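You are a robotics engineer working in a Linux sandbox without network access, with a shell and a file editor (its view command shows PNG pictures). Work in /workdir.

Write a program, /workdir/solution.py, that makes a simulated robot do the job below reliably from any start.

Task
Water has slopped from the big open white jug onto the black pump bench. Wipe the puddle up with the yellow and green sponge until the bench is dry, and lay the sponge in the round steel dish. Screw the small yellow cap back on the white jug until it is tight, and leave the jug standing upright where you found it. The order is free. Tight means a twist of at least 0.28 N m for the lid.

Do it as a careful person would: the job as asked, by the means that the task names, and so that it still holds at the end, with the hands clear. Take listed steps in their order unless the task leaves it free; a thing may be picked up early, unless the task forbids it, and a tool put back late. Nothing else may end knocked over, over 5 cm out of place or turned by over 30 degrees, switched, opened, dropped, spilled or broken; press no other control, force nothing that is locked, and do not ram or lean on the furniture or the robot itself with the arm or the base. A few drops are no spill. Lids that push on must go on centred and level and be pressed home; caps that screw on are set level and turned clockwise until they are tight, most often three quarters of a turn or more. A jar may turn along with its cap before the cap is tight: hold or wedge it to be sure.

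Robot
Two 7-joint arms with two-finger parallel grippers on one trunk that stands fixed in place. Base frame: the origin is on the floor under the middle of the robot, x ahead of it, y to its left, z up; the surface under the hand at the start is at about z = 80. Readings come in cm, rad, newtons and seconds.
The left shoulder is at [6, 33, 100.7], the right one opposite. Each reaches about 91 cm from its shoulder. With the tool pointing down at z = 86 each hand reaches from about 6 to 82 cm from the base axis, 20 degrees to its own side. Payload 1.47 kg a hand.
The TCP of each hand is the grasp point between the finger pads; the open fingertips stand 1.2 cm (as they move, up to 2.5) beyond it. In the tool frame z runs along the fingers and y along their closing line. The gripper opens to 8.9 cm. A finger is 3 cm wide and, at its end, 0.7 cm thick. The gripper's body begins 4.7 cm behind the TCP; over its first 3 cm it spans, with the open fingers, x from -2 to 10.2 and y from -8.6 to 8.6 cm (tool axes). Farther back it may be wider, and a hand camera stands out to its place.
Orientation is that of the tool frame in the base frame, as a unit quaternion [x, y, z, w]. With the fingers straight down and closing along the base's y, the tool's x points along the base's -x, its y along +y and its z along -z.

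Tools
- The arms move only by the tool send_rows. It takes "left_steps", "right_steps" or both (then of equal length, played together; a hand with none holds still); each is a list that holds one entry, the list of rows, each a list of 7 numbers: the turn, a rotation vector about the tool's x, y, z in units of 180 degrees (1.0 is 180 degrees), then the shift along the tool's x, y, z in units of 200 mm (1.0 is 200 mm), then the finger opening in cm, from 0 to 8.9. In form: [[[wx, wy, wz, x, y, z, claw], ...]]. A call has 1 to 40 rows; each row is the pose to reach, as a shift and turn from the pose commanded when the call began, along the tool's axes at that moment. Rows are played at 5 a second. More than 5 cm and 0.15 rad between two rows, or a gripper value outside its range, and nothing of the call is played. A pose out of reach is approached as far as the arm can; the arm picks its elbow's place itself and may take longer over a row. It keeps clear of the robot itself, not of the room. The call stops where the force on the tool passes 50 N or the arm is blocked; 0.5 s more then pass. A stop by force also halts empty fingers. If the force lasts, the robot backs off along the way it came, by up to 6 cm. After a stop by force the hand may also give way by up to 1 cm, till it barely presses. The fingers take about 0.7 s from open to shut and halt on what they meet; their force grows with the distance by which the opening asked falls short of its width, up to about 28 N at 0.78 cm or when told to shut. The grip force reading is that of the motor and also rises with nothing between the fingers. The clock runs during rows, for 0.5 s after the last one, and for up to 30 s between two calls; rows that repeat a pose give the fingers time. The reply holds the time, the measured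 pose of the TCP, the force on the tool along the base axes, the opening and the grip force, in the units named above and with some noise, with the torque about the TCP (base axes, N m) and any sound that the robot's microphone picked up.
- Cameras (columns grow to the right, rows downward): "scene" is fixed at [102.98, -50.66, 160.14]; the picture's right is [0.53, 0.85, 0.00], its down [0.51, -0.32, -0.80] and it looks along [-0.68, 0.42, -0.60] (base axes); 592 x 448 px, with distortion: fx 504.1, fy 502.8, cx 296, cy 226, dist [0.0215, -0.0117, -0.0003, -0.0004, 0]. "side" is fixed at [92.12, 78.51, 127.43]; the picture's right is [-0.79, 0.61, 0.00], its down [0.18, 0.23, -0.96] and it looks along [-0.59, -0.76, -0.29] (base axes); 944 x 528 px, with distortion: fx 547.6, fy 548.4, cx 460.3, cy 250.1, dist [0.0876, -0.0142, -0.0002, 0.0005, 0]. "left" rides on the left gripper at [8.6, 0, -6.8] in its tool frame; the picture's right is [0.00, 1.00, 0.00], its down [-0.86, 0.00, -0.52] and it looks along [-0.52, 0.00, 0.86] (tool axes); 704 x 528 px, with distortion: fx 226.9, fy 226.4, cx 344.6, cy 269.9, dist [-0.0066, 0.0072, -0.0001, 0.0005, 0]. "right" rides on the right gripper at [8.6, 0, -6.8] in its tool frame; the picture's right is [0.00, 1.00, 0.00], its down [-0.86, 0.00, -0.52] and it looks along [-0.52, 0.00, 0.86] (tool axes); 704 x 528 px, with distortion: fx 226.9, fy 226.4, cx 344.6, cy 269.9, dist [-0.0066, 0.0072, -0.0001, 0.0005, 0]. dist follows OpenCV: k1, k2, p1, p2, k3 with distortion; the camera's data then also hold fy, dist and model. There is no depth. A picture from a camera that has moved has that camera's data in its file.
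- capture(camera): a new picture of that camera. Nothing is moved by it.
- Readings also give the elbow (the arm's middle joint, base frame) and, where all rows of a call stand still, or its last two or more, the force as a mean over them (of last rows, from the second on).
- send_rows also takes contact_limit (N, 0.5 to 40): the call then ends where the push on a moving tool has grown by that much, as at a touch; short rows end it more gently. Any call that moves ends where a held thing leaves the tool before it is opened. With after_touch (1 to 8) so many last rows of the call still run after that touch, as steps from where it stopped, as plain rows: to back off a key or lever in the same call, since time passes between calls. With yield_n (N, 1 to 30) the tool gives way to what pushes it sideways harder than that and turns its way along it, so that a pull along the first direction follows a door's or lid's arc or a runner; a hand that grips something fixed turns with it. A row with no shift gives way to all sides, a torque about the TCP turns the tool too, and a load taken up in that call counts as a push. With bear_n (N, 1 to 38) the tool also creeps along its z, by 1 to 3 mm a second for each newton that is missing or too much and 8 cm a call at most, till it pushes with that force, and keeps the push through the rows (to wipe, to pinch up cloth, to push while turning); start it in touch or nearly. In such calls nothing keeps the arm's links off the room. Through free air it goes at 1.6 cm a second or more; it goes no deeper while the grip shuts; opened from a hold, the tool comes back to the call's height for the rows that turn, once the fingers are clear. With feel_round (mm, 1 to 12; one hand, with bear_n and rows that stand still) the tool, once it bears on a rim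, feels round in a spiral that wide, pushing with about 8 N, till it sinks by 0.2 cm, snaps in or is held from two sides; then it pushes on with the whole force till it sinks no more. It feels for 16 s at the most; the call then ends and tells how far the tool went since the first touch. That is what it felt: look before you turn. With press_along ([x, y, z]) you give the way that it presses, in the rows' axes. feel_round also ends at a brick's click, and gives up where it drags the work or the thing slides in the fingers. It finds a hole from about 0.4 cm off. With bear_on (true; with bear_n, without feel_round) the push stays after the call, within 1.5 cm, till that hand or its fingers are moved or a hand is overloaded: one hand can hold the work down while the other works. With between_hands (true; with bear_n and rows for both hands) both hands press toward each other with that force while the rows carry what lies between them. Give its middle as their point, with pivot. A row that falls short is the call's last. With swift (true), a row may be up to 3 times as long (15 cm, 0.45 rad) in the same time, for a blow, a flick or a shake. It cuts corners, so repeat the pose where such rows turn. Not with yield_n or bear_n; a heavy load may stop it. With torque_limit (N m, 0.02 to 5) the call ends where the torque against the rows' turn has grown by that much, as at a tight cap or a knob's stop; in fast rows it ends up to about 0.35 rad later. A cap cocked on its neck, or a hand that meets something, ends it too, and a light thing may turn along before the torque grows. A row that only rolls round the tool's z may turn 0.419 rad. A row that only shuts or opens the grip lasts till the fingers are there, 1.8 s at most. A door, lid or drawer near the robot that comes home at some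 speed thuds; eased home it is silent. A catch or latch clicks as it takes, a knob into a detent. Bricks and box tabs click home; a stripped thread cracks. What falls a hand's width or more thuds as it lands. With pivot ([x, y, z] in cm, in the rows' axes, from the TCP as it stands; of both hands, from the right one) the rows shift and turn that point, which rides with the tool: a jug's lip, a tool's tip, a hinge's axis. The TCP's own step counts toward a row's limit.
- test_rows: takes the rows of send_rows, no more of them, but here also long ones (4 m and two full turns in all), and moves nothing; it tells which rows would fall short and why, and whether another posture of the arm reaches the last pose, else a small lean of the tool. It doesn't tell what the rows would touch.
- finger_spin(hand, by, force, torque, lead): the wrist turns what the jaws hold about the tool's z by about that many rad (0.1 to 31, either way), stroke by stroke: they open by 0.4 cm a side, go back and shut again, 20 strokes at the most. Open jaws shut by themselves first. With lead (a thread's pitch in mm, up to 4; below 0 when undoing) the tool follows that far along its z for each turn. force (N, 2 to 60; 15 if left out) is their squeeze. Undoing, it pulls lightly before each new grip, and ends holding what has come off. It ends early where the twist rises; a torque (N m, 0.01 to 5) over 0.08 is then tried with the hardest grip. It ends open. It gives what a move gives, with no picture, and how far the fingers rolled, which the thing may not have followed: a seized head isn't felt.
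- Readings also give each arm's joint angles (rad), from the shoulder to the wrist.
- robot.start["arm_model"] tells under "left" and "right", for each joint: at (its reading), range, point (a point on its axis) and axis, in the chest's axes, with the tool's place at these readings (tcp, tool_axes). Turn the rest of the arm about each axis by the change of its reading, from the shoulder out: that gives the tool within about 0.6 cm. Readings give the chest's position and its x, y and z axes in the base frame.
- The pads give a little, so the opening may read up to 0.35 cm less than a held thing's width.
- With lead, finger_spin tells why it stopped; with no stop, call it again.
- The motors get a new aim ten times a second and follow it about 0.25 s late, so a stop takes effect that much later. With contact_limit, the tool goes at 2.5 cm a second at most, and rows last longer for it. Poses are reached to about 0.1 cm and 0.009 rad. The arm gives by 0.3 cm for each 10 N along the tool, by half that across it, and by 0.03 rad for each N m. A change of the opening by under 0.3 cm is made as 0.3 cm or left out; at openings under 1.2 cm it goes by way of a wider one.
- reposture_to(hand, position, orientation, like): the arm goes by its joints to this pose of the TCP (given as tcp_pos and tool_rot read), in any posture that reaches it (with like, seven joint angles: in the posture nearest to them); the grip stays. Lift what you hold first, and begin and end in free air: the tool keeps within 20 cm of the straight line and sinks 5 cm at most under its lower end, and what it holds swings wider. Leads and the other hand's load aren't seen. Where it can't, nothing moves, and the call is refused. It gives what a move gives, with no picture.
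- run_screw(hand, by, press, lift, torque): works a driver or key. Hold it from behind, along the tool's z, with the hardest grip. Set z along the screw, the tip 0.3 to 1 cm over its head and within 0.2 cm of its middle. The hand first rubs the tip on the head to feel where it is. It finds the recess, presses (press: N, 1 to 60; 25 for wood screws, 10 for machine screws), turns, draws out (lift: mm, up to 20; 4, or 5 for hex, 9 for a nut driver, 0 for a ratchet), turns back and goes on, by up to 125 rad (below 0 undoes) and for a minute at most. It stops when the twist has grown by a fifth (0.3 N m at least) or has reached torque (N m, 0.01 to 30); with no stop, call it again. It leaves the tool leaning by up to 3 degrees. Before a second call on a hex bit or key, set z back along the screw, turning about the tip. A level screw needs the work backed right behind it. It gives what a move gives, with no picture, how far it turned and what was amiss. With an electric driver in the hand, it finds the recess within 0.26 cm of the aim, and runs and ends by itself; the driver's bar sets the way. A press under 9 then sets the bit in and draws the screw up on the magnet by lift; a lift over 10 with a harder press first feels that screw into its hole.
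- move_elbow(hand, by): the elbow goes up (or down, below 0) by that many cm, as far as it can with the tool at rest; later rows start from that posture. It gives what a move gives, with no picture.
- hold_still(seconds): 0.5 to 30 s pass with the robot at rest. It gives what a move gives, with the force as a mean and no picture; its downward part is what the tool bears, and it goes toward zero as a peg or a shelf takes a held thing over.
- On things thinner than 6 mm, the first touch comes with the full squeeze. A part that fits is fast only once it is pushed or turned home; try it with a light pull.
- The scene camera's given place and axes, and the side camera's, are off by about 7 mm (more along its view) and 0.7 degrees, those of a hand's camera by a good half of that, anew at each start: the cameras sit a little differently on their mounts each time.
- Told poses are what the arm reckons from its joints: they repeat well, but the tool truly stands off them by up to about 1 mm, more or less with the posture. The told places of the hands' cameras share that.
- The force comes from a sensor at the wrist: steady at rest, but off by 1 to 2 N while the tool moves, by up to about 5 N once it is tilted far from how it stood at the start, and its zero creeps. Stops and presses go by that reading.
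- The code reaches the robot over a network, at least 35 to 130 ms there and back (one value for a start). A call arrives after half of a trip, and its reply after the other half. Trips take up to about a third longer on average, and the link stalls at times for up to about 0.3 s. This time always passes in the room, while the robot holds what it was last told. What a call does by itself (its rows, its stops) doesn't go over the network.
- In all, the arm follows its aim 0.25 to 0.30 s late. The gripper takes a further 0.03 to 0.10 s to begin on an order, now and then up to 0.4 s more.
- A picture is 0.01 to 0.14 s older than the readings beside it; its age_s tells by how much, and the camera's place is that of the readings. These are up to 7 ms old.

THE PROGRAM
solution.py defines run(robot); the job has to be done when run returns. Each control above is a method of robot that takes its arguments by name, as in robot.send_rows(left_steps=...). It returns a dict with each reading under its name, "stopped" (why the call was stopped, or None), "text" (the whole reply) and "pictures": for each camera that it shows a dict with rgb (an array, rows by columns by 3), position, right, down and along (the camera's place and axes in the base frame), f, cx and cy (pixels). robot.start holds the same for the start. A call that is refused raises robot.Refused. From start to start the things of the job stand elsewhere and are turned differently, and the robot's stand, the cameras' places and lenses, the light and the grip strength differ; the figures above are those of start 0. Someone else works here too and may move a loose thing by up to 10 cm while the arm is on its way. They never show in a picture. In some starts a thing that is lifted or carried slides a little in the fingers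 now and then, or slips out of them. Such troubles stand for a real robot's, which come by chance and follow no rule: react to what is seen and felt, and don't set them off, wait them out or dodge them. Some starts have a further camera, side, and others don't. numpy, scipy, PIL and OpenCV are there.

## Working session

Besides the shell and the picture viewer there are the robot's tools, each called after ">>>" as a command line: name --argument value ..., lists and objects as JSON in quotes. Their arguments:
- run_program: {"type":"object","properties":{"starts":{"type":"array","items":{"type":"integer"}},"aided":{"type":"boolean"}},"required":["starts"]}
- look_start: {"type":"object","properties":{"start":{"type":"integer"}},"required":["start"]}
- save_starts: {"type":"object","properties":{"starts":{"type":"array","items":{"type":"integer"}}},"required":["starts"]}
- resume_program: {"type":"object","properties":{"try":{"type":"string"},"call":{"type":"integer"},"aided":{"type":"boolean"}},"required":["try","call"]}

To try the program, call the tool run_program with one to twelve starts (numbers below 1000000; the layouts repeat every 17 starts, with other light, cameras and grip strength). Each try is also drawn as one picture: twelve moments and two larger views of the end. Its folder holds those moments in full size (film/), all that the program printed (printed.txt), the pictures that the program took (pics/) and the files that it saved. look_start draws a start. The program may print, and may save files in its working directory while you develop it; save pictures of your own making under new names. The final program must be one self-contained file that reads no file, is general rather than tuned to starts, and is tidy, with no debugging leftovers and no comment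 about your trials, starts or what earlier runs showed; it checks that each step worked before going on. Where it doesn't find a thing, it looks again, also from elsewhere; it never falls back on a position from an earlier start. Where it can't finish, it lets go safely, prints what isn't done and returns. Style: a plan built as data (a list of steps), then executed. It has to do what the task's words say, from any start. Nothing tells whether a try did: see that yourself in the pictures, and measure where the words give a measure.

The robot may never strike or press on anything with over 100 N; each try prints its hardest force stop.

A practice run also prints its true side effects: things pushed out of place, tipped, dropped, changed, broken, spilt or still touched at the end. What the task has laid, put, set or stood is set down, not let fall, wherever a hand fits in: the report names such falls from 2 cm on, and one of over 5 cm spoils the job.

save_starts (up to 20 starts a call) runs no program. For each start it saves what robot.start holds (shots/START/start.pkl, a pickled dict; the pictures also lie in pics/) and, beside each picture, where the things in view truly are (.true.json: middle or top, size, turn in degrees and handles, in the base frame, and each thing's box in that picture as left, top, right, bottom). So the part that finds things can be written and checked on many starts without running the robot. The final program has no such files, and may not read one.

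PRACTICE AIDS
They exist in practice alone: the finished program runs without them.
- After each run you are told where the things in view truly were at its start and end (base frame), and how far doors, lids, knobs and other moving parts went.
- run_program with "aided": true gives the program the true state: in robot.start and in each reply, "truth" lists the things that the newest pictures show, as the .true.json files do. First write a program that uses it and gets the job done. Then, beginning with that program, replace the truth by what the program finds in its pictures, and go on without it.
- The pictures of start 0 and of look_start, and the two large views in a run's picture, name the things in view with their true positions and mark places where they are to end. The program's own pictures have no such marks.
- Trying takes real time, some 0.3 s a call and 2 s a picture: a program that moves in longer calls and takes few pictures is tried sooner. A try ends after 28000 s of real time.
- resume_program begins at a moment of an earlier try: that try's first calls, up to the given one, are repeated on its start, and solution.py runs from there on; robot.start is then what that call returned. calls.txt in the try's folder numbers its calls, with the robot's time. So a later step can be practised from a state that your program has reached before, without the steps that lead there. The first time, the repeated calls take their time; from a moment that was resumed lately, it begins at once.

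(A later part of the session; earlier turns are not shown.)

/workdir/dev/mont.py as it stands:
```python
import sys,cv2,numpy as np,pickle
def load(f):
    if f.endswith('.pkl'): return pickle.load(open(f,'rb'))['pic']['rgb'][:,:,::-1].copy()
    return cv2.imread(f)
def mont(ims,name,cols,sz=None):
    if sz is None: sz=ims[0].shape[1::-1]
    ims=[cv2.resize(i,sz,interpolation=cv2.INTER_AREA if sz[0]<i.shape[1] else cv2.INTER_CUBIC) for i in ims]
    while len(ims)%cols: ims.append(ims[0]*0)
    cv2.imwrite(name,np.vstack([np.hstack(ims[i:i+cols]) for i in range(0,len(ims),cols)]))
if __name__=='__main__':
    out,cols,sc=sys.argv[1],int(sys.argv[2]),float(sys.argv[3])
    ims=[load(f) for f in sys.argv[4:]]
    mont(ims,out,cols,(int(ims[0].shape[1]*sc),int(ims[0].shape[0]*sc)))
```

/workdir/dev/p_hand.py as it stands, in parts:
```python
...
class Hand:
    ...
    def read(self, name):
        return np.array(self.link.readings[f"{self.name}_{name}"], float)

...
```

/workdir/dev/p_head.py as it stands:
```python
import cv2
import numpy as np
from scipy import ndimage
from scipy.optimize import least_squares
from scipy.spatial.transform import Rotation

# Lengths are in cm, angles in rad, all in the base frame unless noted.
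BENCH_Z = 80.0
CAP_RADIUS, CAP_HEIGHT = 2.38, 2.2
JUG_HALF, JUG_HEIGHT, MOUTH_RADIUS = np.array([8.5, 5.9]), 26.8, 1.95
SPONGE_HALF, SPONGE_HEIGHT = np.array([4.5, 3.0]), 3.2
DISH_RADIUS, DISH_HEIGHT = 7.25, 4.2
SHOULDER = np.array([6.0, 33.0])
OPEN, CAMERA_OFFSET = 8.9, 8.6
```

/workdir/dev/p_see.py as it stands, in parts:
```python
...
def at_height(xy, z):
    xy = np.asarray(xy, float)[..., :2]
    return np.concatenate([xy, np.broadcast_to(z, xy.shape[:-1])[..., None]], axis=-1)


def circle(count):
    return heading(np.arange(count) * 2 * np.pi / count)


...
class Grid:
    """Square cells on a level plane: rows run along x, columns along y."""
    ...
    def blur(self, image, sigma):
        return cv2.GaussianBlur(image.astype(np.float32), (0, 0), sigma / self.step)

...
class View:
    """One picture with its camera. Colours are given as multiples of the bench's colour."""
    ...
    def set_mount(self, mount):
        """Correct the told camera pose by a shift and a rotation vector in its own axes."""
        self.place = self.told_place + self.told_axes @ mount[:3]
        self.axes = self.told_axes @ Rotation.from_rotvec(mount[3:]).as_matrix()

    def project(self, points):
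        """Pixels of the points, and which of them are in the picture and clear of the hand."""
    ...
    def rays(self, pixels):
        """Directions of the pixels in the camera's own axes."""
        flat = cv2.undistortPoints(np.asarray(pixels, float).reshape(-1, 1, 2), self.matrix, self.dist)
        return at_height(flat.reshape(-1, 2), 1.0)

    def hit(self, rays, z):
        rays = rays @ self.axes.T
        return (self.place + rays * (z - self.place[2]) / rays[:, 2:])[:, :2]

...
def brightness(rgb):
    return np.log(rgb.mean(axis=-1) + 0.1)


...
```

>>> run_program --starts '[1,2,3,4,5,6,7,8,9,10,11,14]' --aided true

```text
start 1: the program ran to its end; ended at 44 s after 26 calls; force stops 0; side effects: sponge was laid on the spill, not wiped over it; picture: runs/009_start1/film.png
truly, at the start (base frame, cm): sponge middle [42.3, -4.6, 81.6]; steel parts dish middle [54.4, 29.1, 82.1], turned 110.0 degrees; water jug middle [47.0, -31.3, 93.4], turned -166.0 degrees
truly, at the end (base frame, cm): sponge middle [42.3, -4.6, 81.6]; steel parts dish middle [54.4, 29.1, 82.1], turned 110.0 degrees; water jug middle [47.0, -31.3, 93.4], turned -166.0 degrees; dust cap second cam lever middle [64.9, 19.8, 81.8], turned to -0.0 degrees (shut 0.0, open 125.0); battery plug middle [73.5, 33.8, 89.3], turned 90.0 degrees; dust cap middle [67.5, 20.1, 81.8], turned -10.0 degrees; pump rocker switch middle [73.1, 39.5, 86.9], turned to -12.0 degrees (shut -12.0, open 12.0); dust cap first cam lever middle [69.9, 18.9, 81.8], turned to -0.0 degrees (shut 0.0, open 125.0); battery isolator knob middle [72.9, 46.1, 87.7], turned to 0.0 degrees (shut 0.0, open 90.0); worn rubber gasket middle [75.5, 25.0, 80.2], turned 90.0 degrees; test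 valve lever middle [66.6, 6.5, 84.5], turned to 0.0 degrees (shut 0.0, open 90.0); battery lead middle [79.4, 44.3, 98.7]; new rubber gasket middle [80.0, 23.0, 80.2], turned 90.0 degrees; gauge needle middle [68.3, 1.9, 85.5], turned to 0.0 degrees (shut 0.0, open 270.0); gauge coupler middle [68.2, 4.0, 82.7], turned -177.0 degrees; hose clamp middle [77.2, 11.1, 80.9], turned -170.0 degrees
truly, parts that move: pump outlet clamp screw turns from 0 (shut) to 720 (open) degrees: 630 at the start, 630 to 630 on the way, 630 at the end; gauge coupler first cam lever turns from 0 (shut) to 125 (open) degrees: 0 at the start, 0 to 0 on the way, 0 at the end; test valve lever turns from 0 (shut) to 90 (open) degrees: 0 at the start, 0 to 0 on the way, 0 at the end; gauge coupler second cam lever turns from 0 (shut) to 125 (open) degrees: 0 at the start, 0 to 0 on the way, 0 at the end; gauge needle turns from 0 (shut) to 270 (open) degrees: 0 at the start, 0 to 0 on the way, 0 at the end; spare clamp screw turns from 0 (shut) to 720 (open) degrees: 0 at the start, 0 to 0 on the way, 0 at the end; spare clamp screw turns from 0 (shut) to 720 (open) degrees: 0 at the start, 0 to 0 on the way, 0 at the end; dust cap second cam lever turns from 0 (shut) to 125 (open) degrees: -0 at the start, -0 to -0 on the way, -0 at the end

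start 2: the program crashed; ended at 35 s after 17 calls; force stops 0; side effects: sponge was laid on the spill, not wiped over it; picture: runs/009_start2/film.png
truly, at the start (base frame, cm): sponge middle [43.0, -18.6, 81.6]; steel parts dish middle [53.1, 29.5, 82.1], turned -129.0 degrees; water jug middle [43.7, -45.7, 93.4], turned 52.0 degrees
truly, at the end (base frame, cm): sponge middle [43.0, -18.6, 81.6]; steel parts dish middle [53.1, 29.5, 82.1], turned -129.0 degrees; water jug middle [43.7, -45.7, 93.4], turned 52.0 degrees; lid middle [52.0, -24.0, 81.1], turned 90.0 degrees; test valve lever middle [61.6, -3.5, 84.5], turned to 0.0 degrees (shut 0.0, open 90.0); gauge coupler first cam lever middle [61.0, -10.9, 81.8], turned to 0.0 degrees (shut 0.0, open 125.0); gauge coupler middle [63.2, -6.0, 82.7], turned -177.0 degrees; gauge coupler second cam lever middle [66.0, -10.7, 81.8], turned to 0.0 degrees (shut 0.0, open 125.0); nut driver middle [62.8, -32.8, 81.6], turned 94.0 degrees; dust cap second cam lever middle [59.9, 9.8, 81.8], turned to -0.0 degrees (shut 0.0, open 125.0); dust cap middle [62.5, 10.1, 81.8], turned -10.0 degrees; spare clamp screw middle [71.0, -0.4, 80.9], turned to 0.0 degrees (shut 0.0, open 720.0); dust cap first cam lever middle [64.9, 8.9, 81.8], turned to -0.0 degrees (shut 0.0, open 125.0)
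truly, parts that move: gauge coupler first cam lever turns from 0 (shut) to 125 (open) degrees: 0 at the start, 0 to 0 on the way, 0 at the end; test valve lever turns from 0 (shut) to 90 (open) degrees: 0 at the start, 0 to 0 on the way, 0 at the end; gauge coupler second cam lever turns from 0 (shut) to 125 (open) degrees: 0 at the start, 0 to 0 on the way, 0 at the end; gauge needle turns from 0 (shut) to 270 (open) degrees: 0 at the start, 0 to 0 on the way, 0 at the end; spare clamp screw turns from 0 (shut) to 720 (open) degrees: 0 at the start, 0 to 0 on the way, 0 at the end; dust cap second cam lever turns from 0 (shut) to 125 (open) degrees: -0 at the start, -0 to -0 on the way, -0 at the end; dust cap first cam lever turns from 0 (shut) to 125 (open) degrees: -0 at the start, -0 to -0 on the way, -0 at the end; pump rocker switch turns from -12 (shut) to 12 (open) degrees: -12 at the start, -12 to -12 on the way, -12 at the end
Traceback (most recent call last):
  File "solution.py", line 339, in run
    L.travel([*sp,112],np.pi/2,112); shot(L,'sp')
    ~~~~~~~~^^^^^^^^^^^^^^^^^^^^^^^
  File "solution.py", line 310, in travel
    self.move(at_height(place, max(over, place[2])), yaw, step, rest=2 * (place[2] >= over))
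    ~~~~~~~~~^^^^^^^^^^^^^^^^^^^^^^^^^^^^^^^^^^^^^^^^^^^^^^^^^^^^^^^^^^^^^^^^^^^^^^^^^^^^^^^
  File "solution.py", line 301, in move
    raise Trouble(f"the {self.name} hand did not reach {np.round(place, 1)}: {stopped}")
<run_path>.Trouble: the left hand did not reach [ 43.  -18.6 112. ]: None

start 3: the program crashed; ended at 33 s after 17 calls; force stops 0; side effects: sponge was laid on the spill, not wiped over it; picture: runs/009_start3/film.png
truly, at the start (base frame, cm): sponge middle [53.1, -15.5, 81.6]; steel parts dish middle [54.8, 43.7, 82.1], turned -81.0 degrees; water jug middle [51.3, -43.4, 93.4], turned -39.0 degrees
truly, at the end (base frame, cm): sponge middle [53.1, -15.5, 81.6]; steel parts dish middle [54.8, 43.7, 82.1], turned -81.0 degrees; water jug middle [51.3, -43.4, 93.4], turned -39.0 degrees; test valve lever middle [71.6, -8.5, 84.5], turned to 0.0 degrees (shut 0.0, open 90.0); gauge coupler first cam lever middle [71.0, -15.9, 81.8], turned to 0.0 degrees (shut 0.0, open 125.0); gauge coupler middle [73.2, -11.0, 82.7], turned -177.0 degrees; dust cap second cam lever middle [69.9, 4.8, 81.8], turned to -0.0 degrees (shut 0.0, open 125.0); lid middle [62.0, -29.0, 81.1], turned 90.0 degrees; dust cap middle [72.5, 5.1, 81.8], turned -10.0 degrees; gauge coupler second cam lever middle [76.0, -15.7, 81.8], turned to 0.0 degrees (shut 0.0, open 125.0); dust cap first cam lever middle [74.9, 3.9, 81.8], turned to -0.0 degrees (shut 0.0, open 125.0); hose clamp middle [82.2, -3.9, 80.9], turned -170.0 degrees; battery plug middle [78.5, 18.8, 89.3], turned 90.0 degrees
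truly, parts that move: gauge coupler first cam lever turns from 0 (shut) to 125 (open) degrees: 0 at the start, 0 to 0 on the way, 0 at the end; test valve lever turns from 0 (shut) to 90 (open) degrees: 0 at the start, 0 to 0 on the way, 0 at the end; gauge coupler second cam lever turns from 0 (shut) to 125 (open) degrees: 0 at the start, 0 to 0 on the way, 0 at the end; pump outlet clamp screw turns from 0 (shut) to 720 (open) degrees: 630 at the start, 630 to 630 on the way, 630 at the end; gauge needle turns from 0 (shut) to 270 (open) degrees: 0 at the start, 0 to 0 on the way, 0 at the end; spare clamp screw turns from 0 (shut) to 720 (open) degrees: 0 at the start, 0 to 0 on the way, 0 at the end; spare clamp screw turns from 0 (shut) to 720 (open) degrees: 0 at the start, 0 to 0 on the way, 0 at the end; spare clamp screw turns from 0 (shut) to 720 (open) degrees: 0 at the start, 0 to 0 on the way, 0 at the end
Traceback (most recent call last):
  File "solution.py", line 339, in run
    L.travel([*sp,112],np.pi/2,112); shot(L,'sp')
    ~~~~~~~~^^^^^^^^^^^^^^^^^^^^^^^
  File "solution.py", line 310, in travel
    self.move(at_height(place, max(over, place[2])), yaw, step, rest=2 * (place[2] >= over))
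    ~~~~~~~~~^^^^^^^^^^^^^^^^^^^^^^^^^^^^^^^^^^^^^^^^^^^^^^^^^^^^^^^^^^^^^^^^^^^^^^^^^^^^^^^
  File "solution.py", line 301, in move
    raise Trouble(f"the {self.name} hand did not reach {np.round(place, 1)}: {stopped}")
<run_path>.Trouble: the left hand did not reach [ 53.1 -15.5 112. ]: None

start 4: the program crashed; ended at 34 s after 17 calls; force stops 0; side effects: sponge was laid on the spill, not wiped over it; picture: runs/009_start4/film.png
truly, at the start (base frame, cm): sponge middle [53.3, -14.2, 81.6]; steel parts dish middle [55.4, 41.7, 82.1], turned 131.0 degrees; water jug middle [51.7, -30.0, 93.4], turned -10.0 degrees
truly, at the end (base frame, cm): sponge middle [53.3, -14.2, 81.6]; steel parts dish middle [55.4, 41.7, 82.1], turned 131.0 degrees; water jug middle [51.7, -30.0, 93.4], turned -10.0 degrees; lid middle [62.0, -19.0, 81.1], turned 90.0 degrees; test valve lever middle [71.6, 1.5, 84.5], turned to 0.0 degrees (shut 0.0, open 90.0); gauge coupler first cam lever middle [71.0, -5.9, 81.8], turned to 0.0 degrees (shut 0.0, open 125.0); gauge coupler middle [73.2, -1.0, 82.7], turned -177.0 degrees; gauge coupler second cam lever middle [76.0, -5.7, 81.8], turned to 0.0 degrees (shut 0.0, open 125.0); nut driver middle [72.8, -27.8, 81.6], turned 94.0 degrees; dust cap second cam lever middle [69.9, 14.8, 81.8], turned to -0.0 degrees (shut 0.0, open 125.0); dust cap middle [72.5, 15.1, 81.8], turned -10.0 degrees; dust cap first cam lever middle [74.9, 13.9, 81.8], turned to -0.0 degrees (shut 0.0, open 125.0)
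truly, parts that move: gauge coupler first cam lever turns from 0 (shut) to 125 (open) degrees: 0 at the start, 0 to 0 on the way, 0 at the end; test valve lever turns from 0 (shut) to 90 (open) degrees: 0 at the start, 0 to 0 on the way, 0 at the end; gauge coupler second cam lever turns from 0 (shut) to 125 (open) degrees: 0 at the start, 0 to 0 on the way, 0 at the end; pump outlet clamp screw turns from 0 (shut) to 720 (open) degrees: 630 at the start, 630 to 630 on the way, 630 at the end; gauge needle turns from 0 (shut) to 270 (open) degrees: 0 at the start, 0 to 0 on the way, 0 at the end; spare clamp screw turns from 0 (shut) to 720 (open) degrees: 0 at the start, 0 to 0 on the way, 0 at the end; spare clamp screw turns from 0 (shut) to 720 (open) degrees: 0 at the start, 0 to 0 on the way, 0 at the end; spare clamp screw turns from 0 (shut) to 720 (open) degrees: 0 at the start, 0 to 0 on the way, 0 at the end
Traceback (most recent call last):
  File "solution.py", line 339, in run
    L.travel([*sp,112],np.pi/2,112); shot(L,'sp')
    ~~~~~~~~^^^^^^^^^^^^^^^^^^^^^^^
  File "solution.py", line 310, in travel
    self.move(at_height(place, max(over, place[2])), yaw, step, rest=2 * (place[2] >= over))
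    ~~~~~~~~~^^^^^^^^^^^^^^^^^^^^^^^^^^^^^^^^^^^^^^^^^^^^^^^^^^^^^^^^^^^^^^^^^^^^^^^^^^^^^^^
  File "solution.py", line 301, in move
    raise Trouble(f"the {self.name} hand did not reach {np.round(place, 1)}: {stopped}")
<run_path>.Trouble: the left hand did not reach [ 53.3 -14.2 112. ]: None

start 5: the program ran to its end; ended at 50 s after 26 calls; force stops 0; side effects: sponge was laid on the spill, not wiped over it; picture: runs/009_start5/film.png
truly, at the start (base frame, cm): sponge middle [51.8, -8.2, 81.6]; steel parts dish middle [47.2, 36.3, 82.1], turned 143.0 degrees; water jug middle [45.0, -51.0, 93.4], turned 161.0 degrees
truly, at the end (base frame, cm): sponge middle [51.8, -8.2, 81.6]; steel parts dish middle [47.2, 36.3, 82.1], turned 143.0 degrees; water jug middle [45.0, -51.0, 93.4], turned 161.0 degrees; battery isolator knob middle [67.9, 41.1, 87.7], turned to 0.0 degrees (shut 0.0, open 90.0); pump rocker switch middle [68.1, 34.5, 86.9], turned to -12.0 degrees (shut -12.0, open 12.0); battery plug middle [68.5, 28.8, 89.3], turned 90.0 degrees; battery lead middle [74.4, 39.3, 98.7]; dust cap second cam lever middle [59.9, 14.8, 81.8], turned to -0.0 degrees (shut 0.0, open 125.0); dust cap middle [62.5, 15.1, 81.8], turned -10.0 degrees; dust cap first cam lever middle [64.9, 13.9, 81.8], turned to -0.0 degrees (shut 0.0, open 125.0); worn rubber gasket middle [70.5, 20.0, 80.2], turned 90.0 degrees; new rubber gasket middle [75.0, 18.0, 80.2], turned 90.0 degrees; test valve lever middle [61.6, 1.5, 84.5], turned to 0.0 degrees (shut 0.0, open 90.0); measuring jug middle [68.0, 69.0, 87.2], turned -70.0 degrees; hose clamp middle [72.2, 6.1, 80.9], turned -170.0 degrees; hose clamp middle [77.1, 10.8, 80.9], turned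 -70.0 degrees
truly, parts that move: gauge coupler first cam lever turns from 0 (shut) to 125 (open) degrees: 0 at the start, 0 to 0 on the way, 0 at the end; test valve lever turns from 0 (shut) to 90 (open) degrees: 0 at the start, 0 to 0 on the way, 0 at the end; gauge coupler second cam lever turns from 0 (shut) to 125 (open) degrees: 0 at the start, 0 to 0 on the way, 0 at the end; spare clamp screw turns from 0 (shut) to 720 (open) degrees: 0 at the start, 0 to 0 on the way, 0 at the end; gauge needle turns from 0 (shut) to 270 (open) degrees: 0 at the start, 0 to 0 on the way, 0 at the end; dust cap second cam lever turns from 0 (shut) to 125 (open) degrees: -0 at the start, -0 to -0 on the way, -0 at the end; dust cap first cam lever turns from 0 (shut) to 125 (open) degrees: -0 at the start, -0 to -0 on the way, -0 at the end; spare clamp screw turns from 0 (shut) to 720 (open) degrees: 0 at the start, 0 to 0 on the way, 0 at the end

start 6: the program ran to its end; ended at 44 s after 26 calls; force stops 0; side effects: sponge was laid on the spill, not wiped over it; picture: runs/009_start6/film.png
truly, at the start (base frame, cm): sponge middle [32.1, -17.9, 81.6]; steel parts dish middle [49.0, 28.9, 82.1], turned -40.0 degrees; water jug middle [42.0, -39.3, 93.4], turned 117.0 degrees; test valve lever middle [56.6, -3.5, 84.5], turned to 0.0 degrees (shut 0.0, open 90.0); battery plug middle [63.5, 23.7, 89.3], turned 90.0 degrees; dust cap second cam lever middle [54.9, 9.8, 81.8], turned to -0.0 degrees (shut 0.0, open 125.0); dust cap middle [57.5, 10.1, 81.8], turned -10.0 degrees; dust cap first cam lever middle [59.9, 8.9, 81.8], turned to -0.0 degrees (shut 0.0, open 125.0); battery lead middle [69.4, 34.3, 98.7]; gauge coupler middle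 [58.2, -6.0, 82.7], turned -177.0 degrees
truly, at the end (base frame, cm): sponge middle [32.1, -17.9, 81.6]; steel parts dish middle [49.0, 28.9, 82.1], turned -40.0 degrees; water jug middle [42.0, -39.3, 93.4], turned 117.0 degrees; battery plug middle [63.5, 23.7, 89.3], turned 90.0 degrees; pump rocker switch middle [63.1, 29.4, 86.9], turned to -12.0 degrees (shut -12.0, open 12.0); battery isolator knob middle [63.0, 36.1, 87.7], turned to 0.0 degrees (shut 0.0, open 90.0); battery lead middle [69.4, 34.3, 98.7]; dust cap second cam lever middle [54.9, 9.8, 81.8], turned to -0.0 degrees (shut 0.0, open 125.0); dust cap middle [57.5, 10.1, 81.8], turned -10.0 degrees; dust cap first cam lever middle [59.9, 8.9, 81.8], turned to -0.0 degrees (shut 0.0, open 125.0); worn rubber gasket middle [65.5, 15.0, 80.2], turned 90.0 degrees; new rubber gasket middle [70.0, 13.0, 80.2], turned 90.0 degrees; test valve lever middle [56.6, -3.5, 84.5], turned to 0.0 degrees (shut 0.0, open 90.0); hose clamp middle [72.1, 5.7, 80.9], turned -70.0 degrees; hose clamp middle [67.2, 1.0, 80.9], turned -170.0 degrees; spare clamp screw middle [66.0, -0.4, 80.9], turned to 0.0 degrees (shut 0.0, open 720.0)
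truly, parts that move: test valve lever turns from 0 (shut) to 90 (open) degrees: 0 at the start, 0 to 0 on the way, 0 at the end; dust cap second cam lever turns from 0 (shut) to 125 (open) degrees: -0 at the start, -0 to -0 on the way, -0 at the end; dust cap first cam lever turns from 0 (shut) to 125 (open) degrees: -0 at the start, -0 to -0 on the way, -0 at the end; pump outlet clamp screw turns from 0 (shut) to 720 (open) degrees: 630 at the start, 630 to 630 on the way, 630 at the end; gauge coupler first cam lever turns from 0 (shut) to 125 (open) degrees: 0 at the start, 0 to 0 on the way, 0 at the end; gauge coupler second cam lever turns from 0 (shut) to 125 (open) degrees: 0 at the start, 0 to 0 on the way, 0 at the end; gauge needle turns from 0 (shut) to 270 (open) degrees: 0 at the start, 0 to 0 on the way, 0 at the end; spare clamp screw turns from 0 (shut) to 720 (open) degrees: 0 at the start, 0 to 0 on the way, 0 at the end

start 7: the program crashed; ended at 35 s after 17 calls; force stops 0; side effects: sponge was laid on the spill, not wiped over it; picture: runs/009_start7/film.png
truly, at the start (base frame, cm): sponge middle [56.1, -6.0, 81.6]; steel parts dish middle [60.2, 32.1, 82.1], turned -38.0 degrees; water jug middle [47.0, -44.3, 93.4], turned 132.0 degrees
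truly, at the end (base frame, cm): sponge middle [56.1, -6.0, 81.6]; steel parts dish middle [60.2, 32.1, 82.1], turned -38.0 degrees; water jug middle [47.0, -44.3, 93.4], turned 132.0 degrees; test valve lever middle [66.6, 1.5, 84.5], turned to 0.0 degrees (shut 0.0, open 90.0); gauge coupler first cam lever middle [66.0, -5.9, 81.8], turned to 0.0 degrees (shut 0.0, open 125.0); gauge coupler middle [68.2, -1.0, 82.7], turned -177.0 degrees; lid middle [57.0, -19.0, 81.1], turned 90.0 degrees; gauge coupler second cam lever middle [71.0, -5.7, 81.8], turned to 0.0 degrees (shut 0.0, open 125.0); dust cap second cam lever middle [64.9, 14.8, 81.8], turned to -0.0 degrees (shut 0.0, open 125.0); nut driver middle [67.8, -27.8, 81.6], turned 94.0 degrees; dust cap middle [67.5, 15.1, 81.8], turned -10.0 degrees; dust cap first cam lever middle [69.9, 13.9, 81.8], turned to -0.0 degrees (shut 0.0, open 125.0); spare clamp screw middle [76.0, 4.6, 80.9], turned to 0.0 degrees (shut 0.0, open 720.0); hose clamp middle [77.2, 6.1, 80.9], turned -170.0 degrees; spare clamp screw middle [80.7, 2.9, 80.9], turned to 0.0 degrees (shut 0.0, open 720.0); clamp tray middle [80.0, 6.5, 81.5], turned 90.0 degrees
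truly, parts that move: gauge coupler first cam lever turns from 0 (shut) to 125 (open) degrees: 0 at the start, 0 to 0 on the way, 0 at the end; test valve lever turns from 0 (shut) to 90 (open) degrees: 0 at the start, 0 to 0 on the way, 0 at the end; gauge coupler second cam lever turns from 0 (shut) to 125 (open) degrees: 0 at the start, 0 to 0 on the way, 0 at the end; spare clamp screw turns from 0 (shut) to 720 (open) degrees: 0 at the start, 0 to 0 on the way, 0 at the end; gauge needle turns from 0 (shut) to 270 (open) degrees: 0 at the start, 0 to 0 on the way, 0 at the end; spare clamp screw turns from 0 (shut) to 720 (open) degrees: 0 at the start, 0 to 0 on the way, 0 at the end; spare clamp screw turns from 0 (shut) to 720 (open) degrees: 0 at the start, 0 to 0 on the way, 0 at the end; dust cap second cam lever turns from 0 (shut) to 125 (open) degrees: -0 at the start, -0 to -0 on the way, -0 at the end
Traceback (most recent call last):
  File "solution.py", line 339, in run
    L.travel([*sp,112],np.pi/2,112); shot(L,'sp')
    ~~~~~~~~^^^^^^^^^^^^^^^^^^^^^^^
  File "solution.py", line 310, in travel
    self.move(at_height(place, max(over, place[2])), yaw, step, rest=2 * (place[2] >= over))
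    ~~~~~~~~~^^^^^^^^^^^^^^^^^^^^^^^^^^^^^^^^^^^^^^^^^^^^^^^^^^^^^^^^^^^^^^^^^^^^^^^^^^^^^^^
  File "solution.py", line 301, in move
    raise Trouble(f"the {self.name} hand did not reach {np.round(place, 1)}: {stopped}")
<run_path>.Trouble: the left hand did not reach [ 56.1  -6.  112. ]: None

start 8: the program crashed; ended at 14 s after 6 calls; force stops 0; side effects: sponge was laid on the spill, not wiped over it; picture: runs/009_start8/film.png
truly, at the start (base frame, cm): sponge middle [66.4, -3.5, 81.6]; steel parts dish middle [63.9, 45.4, 82.1], turned -20.0 degrees; water jug middle [53.1, -31.8, 93.4], turned -92.0 degrees
truly, at the end (base frame, cm): sponge middle [66.4, -3.5, 81.6]; steel parts dish middle [63.9, 45.4, 82.1], turned -20.0 degrees; water jug middle [53.1, -31.8, 93.4], turned -92.0 degrees; lid middle [67.0, -14.0, 81.1], turned 90.0 degrees; nut driver middle [77.8, -22.8, 81.6], turned 94.0 degrees; gauge coupler first cam lever middle [75.9, -0.9, 81.8], turned to 0.0 degrees (shut 0.0, open 125.0); gauge coupler second cam lever middle [81.0, -0.7, 81.8], turned to 0.0 degrees (shut 0.0, open 125.0); test valve lever middle [76.6, 6.5, 84.5], turned to 0.0 degrees (shut 0.0, open 90.0); gauge coupler middle [78.2, 4.0, 82.7], turned -177.0 degrees
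truly, parts that move: gauge coupler first cam lever turns from 0 (shut) to 125 (open) degrees: 0 at the start, 0 to 0 on the way, 0 at the end; gauge coupler second cam lever turns from 0 (shut) to 125 (open) degrees: 0 at the start, 0 to 0 on the way, 0 at the end; test valve lever turns from 0 (shut) to 90 (open) degrees: 0 at the start, 0 to 0 on the way, 0 at the end; pump outlet clamp screw turns from 0 (shut) to 720 (open) degrees: 630 at the start, 630 to 630 on the way, 630 at the end
Traceback (most recent call last):
  File "solution.py", line 334, in run
    R.travel([*cap,114],-np.pi/2,114); shot(R,'cap')
    ~~~~~~~~^^^^^^^^^^^^^^^^^^^^^^^^^
  File "solution.py", line 310, in travel
    self.move(at_height(place, max(over, place[2])), yaw, step, rest=2 * (place[2] >= over))
    ~~~~~~~~~^^^^^^^^^^^^^^^^^^^^^^^^^^^^^^^^^^^^^^^^^^^^^^^^^^^^^^^^^^^^^^^^^^^^^^^^^^^^^^^
  File "solution.py", line 301, in move
    raise Trouble(f"the {self.name} hand did not reach {np.round(place, 1)}: {stopped}")
<run_path>.Trouble: the right hand did not reach [ 67.2 -14.  114. ]: None

start 9: the program crashed; ended at 35 s after 17 calls; force stops 0; side effects: sponge was laid on the spill, not wiped over it; picture: runs/009_start9/film.png
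truly, at the start (base frame, cm): sponge middle [58.4, -7.1, 81.6]; steel parts dish middle [45.1, 27.5, 82.1], turned 104.0 degrees; water jug middle [49.0, -49.6, 93.4], turned -152.0 degrees; test valve lever middle [66.6, 1.5, 84.5], turned to 0.0 degrees (shut 0.0, open 90.0)
truly, at the end (base frame, cm): sponge middle [58.4, -7.1, 81.6]; steel parts dish middle [45.1, 27.5, 82.1], turned 104.0 degrees; water jug middle [49.0, -49.6, 93.4], turned -152.0 degrees; test valve lever middle [66.6, 1.5, 84.5], turned to 0.0 degrees (shut 0.0, open 90.0); gauge coupler first cam lever middle [66.0, -5.9, 81.8], turned to 0.0 degrees (shut 0.0, open 125.0); gauge coupler middle [68.2, -1.0, 82.7], turned -177.0 degrees; gauge coupler second cam lever middle [71.0, -5.7, 81.8], turned to 0.0 degrees (shut 0.0, open 125.0); lid middle [57.0, -19.0, 81.1], turned 90.0 degrees; dust cap second cam lever middle [64.9, 14.8, 81.8], turned to -0.0 degrees (shut 0.0, open 125.0); dust cap middle [67.5, 15.1, 81.8], turned -10.0 degrees; dust cap first cam lever middle [69.9, 13.9, 81.8], turned to -0.0 degrees (shut 0.0, open 125.0); spare clamp screw middle [76.0, 4.6, 80.9], turned to 0.0 degrees (shut 0.0, open 720.0); nut driver middle [67.8, -27.8, 81.6], turned 94.0 degrees; hose clamp middle [77.2, 6.1, 80.9], turned -170.0 degrees; spare clamp screw middle [80.7, 2.9, 80.9], turned to 0.0 degrees (shut 0.0, open 720.0); clamp tray middle [80.0, 6.5, 81.5], turned 90.0 degrees
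truly, parts that move: test valve lever turns from 0 (shut) to 90 (open) degrees: 0 at the start, 0 to 0 on the way, 0 at the end; gauge coupler first cam lever turns from 0 (shut) to 125 (open) degrees: 0 at the start, 0 to 0 on the way, 0 at the end; gauge coupler second cam lever turns from 0 (shut) to 125 (open) degrees: 0 at the start, 0 to 0 on the way, 0 at the end; spare clamp screw turns from 0 (shut) to 720 (open) degrees: 0 at the start, 0 to 0 on the way, 0 at the end; gauge needle turns from 0 (shut) to 270 (open) degrees: 0 at the start, 0 to 0 on the way, 0 at the end; spare clamp screw turns from 0 (shut) to 720 (open) degrees: 0 at the start, 0 to 0 on the way, 0 at the end; spare clamp screw turns from 0 (shut) to 720 (open) degrees: 0 at the start, 0 to 0 on the way, 0 at the end; dust cap second cam lever turns from 0 (shut) to 125 (open) degrees: -0 at the start, -0 to -0 on the way, -0 at the end
Traceback (most recent call last):
  File "solution.py", line 339, in run
    L.travel([*sp,112],np.pi/2,112); shot(L,'sp')
    ~~~~~~~~^^^^^^^^^^^^^^^^^^^^^^^
  File "solution.py", line 310, in travel
    self.move(at_height(place, max(over, place[2])), yaw, step, rest=2 * (place[2] >= over))
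    ~~~~~~~~~^^^^^^^^^^^^^^^^^^^^^^^^^^^^^^^^^^^^^^^^^^^^^^^^^^^^^^^^^^^^^^^^^^^^^^^^^^^^^^^
  File "solution.py", line 301, in move
    raise Trouble(f"the {self.name} hand did not reach {np.round(place, 1)}: {stopped}")
<run_path>.Trouble: the left hand did not reach [ 58.4  -7.1 112. ]: None

start 10: the program ran to its end; ended at 46 s after 26 calls; force stops 0; side effects: sponge was laid on the spill, not wiped over it; picture: runs/009_start10/film.png
truly, at the start (base frame, cm): sponge middle [51.4, -8.3, 81.6]; steel parts dish middle [42.2, 50.6, 82.1], turned -171.0 degrees; water jug middle [48.1, -50.6, 93.4], turned 25.0 degrees
truly, at the end (base frame, cm): sponge middle [51.4, -8.3, 81.6]; steel parts dish middle [42.2, 50.6, 82.1], turned -171.0 degrees; water jug middle [48.1, -50.6, 93.4], turned 25.0 degrees; battery isolator knob middle [68.0, 41.1, 87.7], turned to 0.0 degrees (shut 0.0, open 90.0); pump rocker switch middle [68.1, 34.4, 86.9], turned to -12.0 degrees (shut -12.0, open 12.0); measuring jug middle [68.0, 69.0, 87.2], turned -70.0 degrees; battery lead middle [74.4, 39.3, 98.7]; battery plug middle [68.5, 28.7, 89.3], turned 90.0 degrees; dust cap second cam lever middle [59.9, 14.8, 81.8], turned to -0.0 degrees (shut 0.0, open 125.0); dust cap middle [62.5, 15.1, 81.8], turned -10.0 degrees; worn rubber gasket middle [70.5, 20.0, 80.2], turned 90.0 degrees
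truly, parts that move: gauge coupler first cam lever turns from 0 (shut) to 125 (open) degrees: 0 at the start, 0 to 0 on the way, 0 at the end; test valve lever turns from 0 (shut) to 90 (open) degrees: 0 at the start, 0 to 0 on the way, 0 at the end; gauge coupler second cam lever turns from 0 (shut) to 125 (open) degrees: 0 at the start, 0 to 0 on the way, 0 at the end; gauge needle turns from 0 (shut) to 270 (open) degrees: 0 at the start, 0 to 0 on the way, 0 at the end; pump outlet clamp screw turns from 0 (shut) to 720 (open) degrees: 630 at the start, 630 to 630 on the way, 630 at the end; spare clamp screw turns from 0 (shut) to 720 (open) degrees: 0 at the start, 0 to 0 on the way, 0 at the end; spare clamp screw turns from 0 (shut) to 720 (open) degrees: 0 at the start, 0 to 0 on the way, 0 at the end; spare clamp screw turns from 0 (shut) to 720 (open) degrees: 0 at the start, 0 to 0 on the way, 0 at the end

start 11: the program crashed; ended at 35 s after 17 calls; force stops 0; side effects: sponge was laid on the spill, not wiped over it; picture: runs/009_start11/film.png
truly, at the start (base frame, cm): sponge middle [40.2, -22.9, 81.6]; steel parts dish middle [44.2, 19.2, 82.1], turned 72.0 degrees; water jug middle [47.4, -56.5, 93.4], turned 14.0 degrees; test valve lever middle [61.6, -3.5, 84.5], turned to 0.0 degrees (shut 0.0, open 90.0); gauge needle middle [63.3, -8.1, 85.5], turned to 0.0 degrees (shut 0.0, open 270.0); dust cap second cam lever middle [59.9, 9.8, 81.8], turned to -0.0 degrees (shut 0.0, open 125.0); gauge coupler middle [63.2, -6.0, 82.7], turned -177.0 degrees
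truly, at the end (base frame, cm): sponge middle [40.2, -22.9, 81.6]; steel parts dish middle [44.2, 19.2, 82.1], turned 72.0 degrees; water jug middle [47.4, -56.5, 93.4], turned 14.0 degrees; lid middle [52.0, -24.0, 81.1], turned 90.0 degrees; gauge needle middle [63.3, -8.1, 85.5], turned to 0.0 degrees (shut 0.0, open 270.0); gauge coupler first cam lever middle [60.9, -10.9, 81.8], turned to 0.0 degrees (shut 0.0, open 125.0); test valve lever middle [61.6, -3.5, 84.5], turned to 0.0 degrees (shut 0.0, open 90.0); gauge coupler middle [63.2, -6.0, 82.7], turned -177.0 degrees; nut driver middle [62.8, -32.8, 81.6], turned 94.0 degrees; gauge coupler second cam lever middle [66.0, -10.7, 81.8], turned to 0.0 degrees (shut 0.0, open 125.0); dust cap second cam lever middle [59.9, 9.8, 81.8], turned to -0.0 degrees (shut 0.0, open 125.0)
truly, parts that move: test valve lever turns from 0 (shut) to 90 (open) degrees: 0 at the start, 0 to 0 on the way, 0 at the end; gauge needle turns from 0 (shut) to 270 (open) degrees: 0 at the start, 0 to 0 on the way, 0 at the end; dust cap second cam lever turns from 0 (shut) to 125 (open) degrees: -0 at the start, -0 to -0 on the way, -0 at the end; gauge coupler first cam lever turns from 0 (shut) to 125 (open) degrees: 0 at the start, 0 to 0 on the way, 0 at the end; gauge coupler second cam lever turns from 0 (shut) to 125 (open) degrees: 0 at the start, 0 to 0 on the way, 0 at the end; spare clamp screw turns from 0 (shut) to 720 (open) degrees: 0 at the start, 0 to 0 on the way, 0 at the end; dust cap first cam lever turns from 0 (shut) to 125 (open) degrees: -0 at the start, -0 to -0 on the way, -0 at the end; pump rocker switch turns from -12 (shut) to 12 (open) degrees: -12 at the start, -12 to -12 on the way, -12 at the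 end
Traceback (most recent call last):
  File "solution.py", line 339, in run
    L.travel([*sp,112],np.pi/2,112); shot(L,'sp')
    ~~~~~~~~^^^^^^^^^^^^^^^^^^^^^^^
  File "solution.py", line 310, in travel
    self.move(at_height(place, max(over, place[2])), yaw, step, rest=2 * (place[2] >= over))
    ~~~~~~~~~^^^^^^^^^^^^^^^^^^^^^^^^^^^^^^^^^^^^^^^^^^^^^^^^^^^^^^^^^^^^^^^^^^^^^^^^^^^^^^^
  File "solution.py", line 301, in move
    raise Trouble(f"the {self.name} hand did not reach {np.round(place, 1)}: {stopped}")
<run_path>.Trouble: the left hand did not reach [ 40.2 -22.9 112. ]: None

start 14: the program crashed; ended at 35 s after 17 calls; force stops 0; side effects: sponge was laid on the spill, not wiped over it; picture: runs/009_start14/film.png
truly, at the start (base frame, cm): sponge middle [44.5, -16.3, 81.6]; steel parts dish middle [51.1, 52.8, 82.1], turned 101.0 degrees; water jug middle [48.6, -43.4, 93.4], turned 38.0 degrees; test valve lever middle [66.6, 1.5, 84.5], turned to 0.0 degrees (shut 0.0, open 90.0)
truly, at the end (base frame, cm): sponge middle [44.5, -16.3, 81.6]; steel parts dish middle [51.1, 52.8, 82.1], turned 101.0 degrees; water jug middle [48.6, -43.4, 93.4], turned 38.0 degrees; lid middle [57.0, -19.0, 81.1], turned 90.0 degrees; gauge coupler first cam lever middle [65.9, -5.9, 81.8], turned to 0.0 degrees (shut 0.0, open 125.0); test valve lever middle [66.6, 1.5, 84.5], turned to 0.0 degrees (shut 0.0, open 90.0); nut driver middle [67.8, -27.8, 81.6], turned 94.0 degrees; gauge coupler middle [68.2, -1.0, 82.7], turned -177.0 degrees; gauge coupler second cam lever middle [71.0, -5.7, 81.8], turned to 0.0 degrees (shut 0.0, open 125.0)
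truly, parts that move: test valve lever turns from 0 (shut) to 90 (open) degrees: 0 at the start, 0 to 0 on the way, 0 at the end; gauge coupler first cam lever turns from 0 (shut) to 125 (open) degrees: 0 at the start, 0 to 0 on the way, 0 at the end; gauge coupler second cam lever turns from 0 (shut) to 125 (open) degrees: 0 at the start, 0 to 0 on the way, 0 at the end; spare clamp screw turns from 0 (shut) to 720 (open) degrees: 0 at the start, 0 to 0 on the way, 0 at the end; gauge needle turns from 0 (shut) to 270 (open) degrees: 0 at the start, 0 to 0 on the way, 0 at the end; pump outlet clamp screw turns from 0 (shut) to 720 (open) degrees: 630 at the start, 630 to 630 on the way, 630 at the end; spare clamp screw turns from 0 (shut) to 720 (open) degrees: 0 at the start, 0 to 0 on the way, 0 at the end; spare clamp screw turns from 0 (shut) to 720 (open) degrees: 0 at the start, 0 to 0 on the way, 0 at the end
Traceback (most recent call last):
  File "solution.py", line 339, in run
    L.travel([*sp,112],np.pi/2,112); shot(L,'sp')
    ~~~~~~~~^^^^^^^^^^^^^^^^^^^^^^^
  File "solution.py", line 310, in travel
    self.move(at_height(place, max(over, place[2])), yaw, step, rest=2 * (place[2] >= over))
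    ~~~~~~~~~^^^^^^^^^^^^^^^^^^^^^^^^^^^^^^^^^^^^^^^^^^^^^^^^^^^^^^^^^^^^^^^^^^^^^^^^^^^^^^^
  File "solution.py", line 301, in move
    raise Trouble(f"the {self.name} hand did not reach {np.round(place, 1)}: {stopped}")
<run_path>.Trouble: the left hand did not reach [ 44.5 -16.3 112. ]: None
```

```bash
cd /workdir; cat > dev/data.py <<'E'
import json,pickle,glob,numpy as np,cv2
CAP={0:(47,-14),1:(57,-14),2:(52,-24),3:(62,-29),4:(62,-19),5:(52,-19),6:(47,-24),7:(57,-19),8:(67,-14),9:(57,-19),10:(52,-19),11:(52,-24),12:(52,-14),13:(52,-19),14:(57,-19),15:(52,-19),16:(52,-24)}
def start(s):
    d=pickle.load(open(f'shots/{s}/start.pkl','rb')); th={}
    for c in d['pictures']:
        for t in json.load(open(f'shots/{s}/pics/000_{c}.true.json'))['things']: th[t['name']]=t
    return d,th
def spyaw(t):
    c=np.array(t['corners'])[:,:2]; e=max([c[1]-c[0],c[2]-c[1]],key=np.linalg.norm); return np.arctan2(e[1],e[0])
def pic(f):
    p=json.load(open(f[:-4]+'.json')); p['rgb']=cv2.imread(f)[:,:,::-1].copy(); return p
def pics(run,cam):
    return [pic(f) for f in sorted(glob.glob(f'{run}/pics/*_{cam}.png'))]
E
cat > dev/p_cal.py <<'E'


def bench_matches(first, second, centre):
    """Rays of two views that meet the same specks of the bench's pattern."""
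    grid, patch, search = Grid(centre, 22, 0.1), 18, 16
    images, usable = [], True
    for view in (first, second):
        rgb, seen = view.top(grid)
        light = brightness(rgb)
        images.append(grid.blur(light, 0.12) - grid.blur(light, 0.7))
        usable = usable & seen & (grid.blur(light, 0.6) < 0.65)
    usable = ndimage.minimum_filter(usable, 2 * patch + 7)
    edge, pairs = patch + search, []
    for i in range(edge, len(usable) - edge, patch):
        for j in range(edge, len(usable) - edge, patch):
            if not usable[i, j]:
                continue
            fit = cv2.matchTemplate(images[1][i - edge:i + edge + 1, j - edge:j + edge + 1],
                                    images[0][i - patch:i + patch + 1, j - patch:j + patch + 1],
                                    cv2.TM_CCOEFF_NORMED)
            a, b = np.unravel_index(np.argmax(fit), fit.shape)
            if fit[a, b] > 0.6 and 0 < a < 2 * search and 0 < b < 2 * search:
                fine = [(low - high) / (2 * (low - 2 * top + high) - 1e-9)
                        for low, top, high in (fit[a - 1:a + 2, b], fit[a, b - 1:b + 2])]
                pairs.append([grid.xy[i, j], grid.xy[i, j] + (np.add([a, b], fine) - search) * grid.step])
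    if not pairs:
        return np.zeros((0, 3)), np.zeros((0, 3))
    points = at_height(np.array(pairs), BENCH_Z)
    return first.rays(first.project(points[:, 0])[0]), second.rays(second.project(points[:, 1])[0])


def fit_mount(views, centre, mount):
    """The hand camera's mounting error that makes its views of the bench agree, or None."""
    for view in views:
        view.set_mount(mount)
    matches = [(a, b, *bench_matches(a, b, centre)) for a, b in combinations(views, 2)]

    def gaps(guess):
        for view in views:
            view.set_mount(guess)
        return np.concatenate([a.hit(rays_a, BENCH_Z) - b.hit(rays_b, BENCH_Z) for a, b, rays_a, rays_b in matches])

    for tolerance in (0.3, 0.1, 0.04):
        mount = least_squares(lambda guess: np.append(gaps(guess), 0.02 * guess / MOUNT_ERROR), mount,
                              loss="cauchy", f_scale=tolerance, x_scale=MOUNT_ERROR).x
    g = np.linalg.norm(gaps(mount), axis=1)
    return mount, [len(m[2]) for m in matches], np.median(g), (g < 0.1).sum()
E
sed -i 's/^import cv2/from itertools import combinations\n\nimport cv2/' dev/p_head.py; echo 'MOUNT_ERROR = np.array([0.4, 0.4, 0.4, 0.008, 0.008, 0.008])' >> dev/p_head.py
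cat > dev/t5.py <<'E'
import sys,time; sys.path.insert(0,'dev')
exec(''.join(open(f'dev/{n}.py').read() for n in ('p_head','p_see','p_cal')))
from data import *
from mont import mont
np.set_printoptions(precision=2,suppress=True,linewidth=200)
ims=[];ims2=[]
for s in (1,2,3,4,5,6,7,9,10,11,14):
    d,th=start(s); P=pics(f'runs/009_start{s}','right')[1:]
    V=[View(p,True) for p in P]; t0=time.time()
    m2,*q2=fit_mount(V[2:4],CAP[s],np.zeros(6))
    m,*q=fit_mount(V[2:5],CAP[s],np.zeros(6))
    m,*q=fit_mount(V[2:5],CAP[s],m)
    print(s,m[:3],np.degrees(m[3:]),q[0],'%.3f'%q[1],q[2],'| two:',m2[:3]-m[:3],np.degrees(m2[3:]-m[3:]),'%.1fs'%(time.time()-t0))
    pickle.dump(m,open(f'runs/009_start{s}/mount_right.pkl','wb'))
    for v in V: v.set_mount(m)
    for v in V[:2]:
        im=np.ascontiguousarray(np.clip(v.top(Grid(th['water jug']['centre'][:2],4,0.04),26.8)[0]*30,0,255).astype(np.uint8)[:,:,::-1]); cv2.circle(im,(100,100),49,(0,0,255),1); ims.append(im)
    im=np.ascontiguousarray(np.clip(V[4].top(Grid(CAP[s],4,0.04),2.2)[0]*30,0,255).astype(np.uint8)[:,:,::-1]); cv2.circle(im,(100,100),60,(0,0,255),1); ims.append(im)
mont(ims,'pics/a.png',9)
E
python3 dev/t5.py
```

```text
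1 [-5.13  1.03  0.82] [ -0.41  17.02 -28.25] [232, 132, 112] 0.018 448 | two: [  5.35 -14.45  38.35] [  0.49 -17.25  28.11] 0.9s
2 [0.28 0.   0.6 ] [-0.36  0.77 -1.  ] [246, 112, 107] 0.020 410 | two: [ -0.5  -12.92  36.77] [-0.41  6.31  1.15] 1.0s
3 [-2.07  0.23  0.04] [ -0.28   6.69 -10.7 ] [223, 151, 129] 0.017 461 | two: [  2.26 -13.59  38.95] [ 0.52 -6.91 10.56] 0.9s
4 [ 1.33  0.14 -0.4 ] [-0.23 -4.19  7.06] [221, 101, 96] 0.022 346 | two: [ -1.11 -13.39  38.4 ] [ 0.15 -6.42 -7.11] 0.9s
5 [ 0.25 -0.31  0.1 ] [-0.34 -0.1   0.25] [247, 111, 105] 0.026 444 | two: [ -0.1 -12.9  38. ] [ 0.53  0.43 -0.07] 0.8s
6 [ 0.42  0.45 -0.42] [-0.35 -0.37  0.09] [208, 118, 112] 0.022 411 | two: [ -0.41 -13.47  38.45] [ 0.93 -8.77 -0.07] 0.7s
7 [-2.39  0.4  -0.26] [  0.05   7.5  -12.46] [273, 118, 113] 0.017 472 | two: [  2.21 -14.08  39.52] [ 0.05 -7.52 12.45] 0.8s
9 [-0.08 -0.14  0.57] [-0.17 -0.45  0.51] [285, 119, 111] 0.024 498 | two: [  0.07 -13.01  37.45] [ 0.19  0.97 -0.26] 0.8s
10 [-0.13 -0.04  0.16] [-0.05  0.24 -0.05] [280, 135, 125] 0.025 507 | two: [ 0.06 -4.86 13.93] [ 0.   -0.09  0.25] 0.8s
11 [-0.2  -0.23  1.29] [-0.3   0.34 -1.23] [276, 94, 85] 0.020 435 | two: [ 0.29 -7.01 19.43] [-0.1  -0.45  0.66] 0.8s
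14 [ 0.26 -0.1   0.39] [0.09 0.03 0.01] [270, 120, 111] 0.025 458 | two: [ -0.3  -13.45  38.75] [11.14 -0.21 -0.06] 0.9s
```

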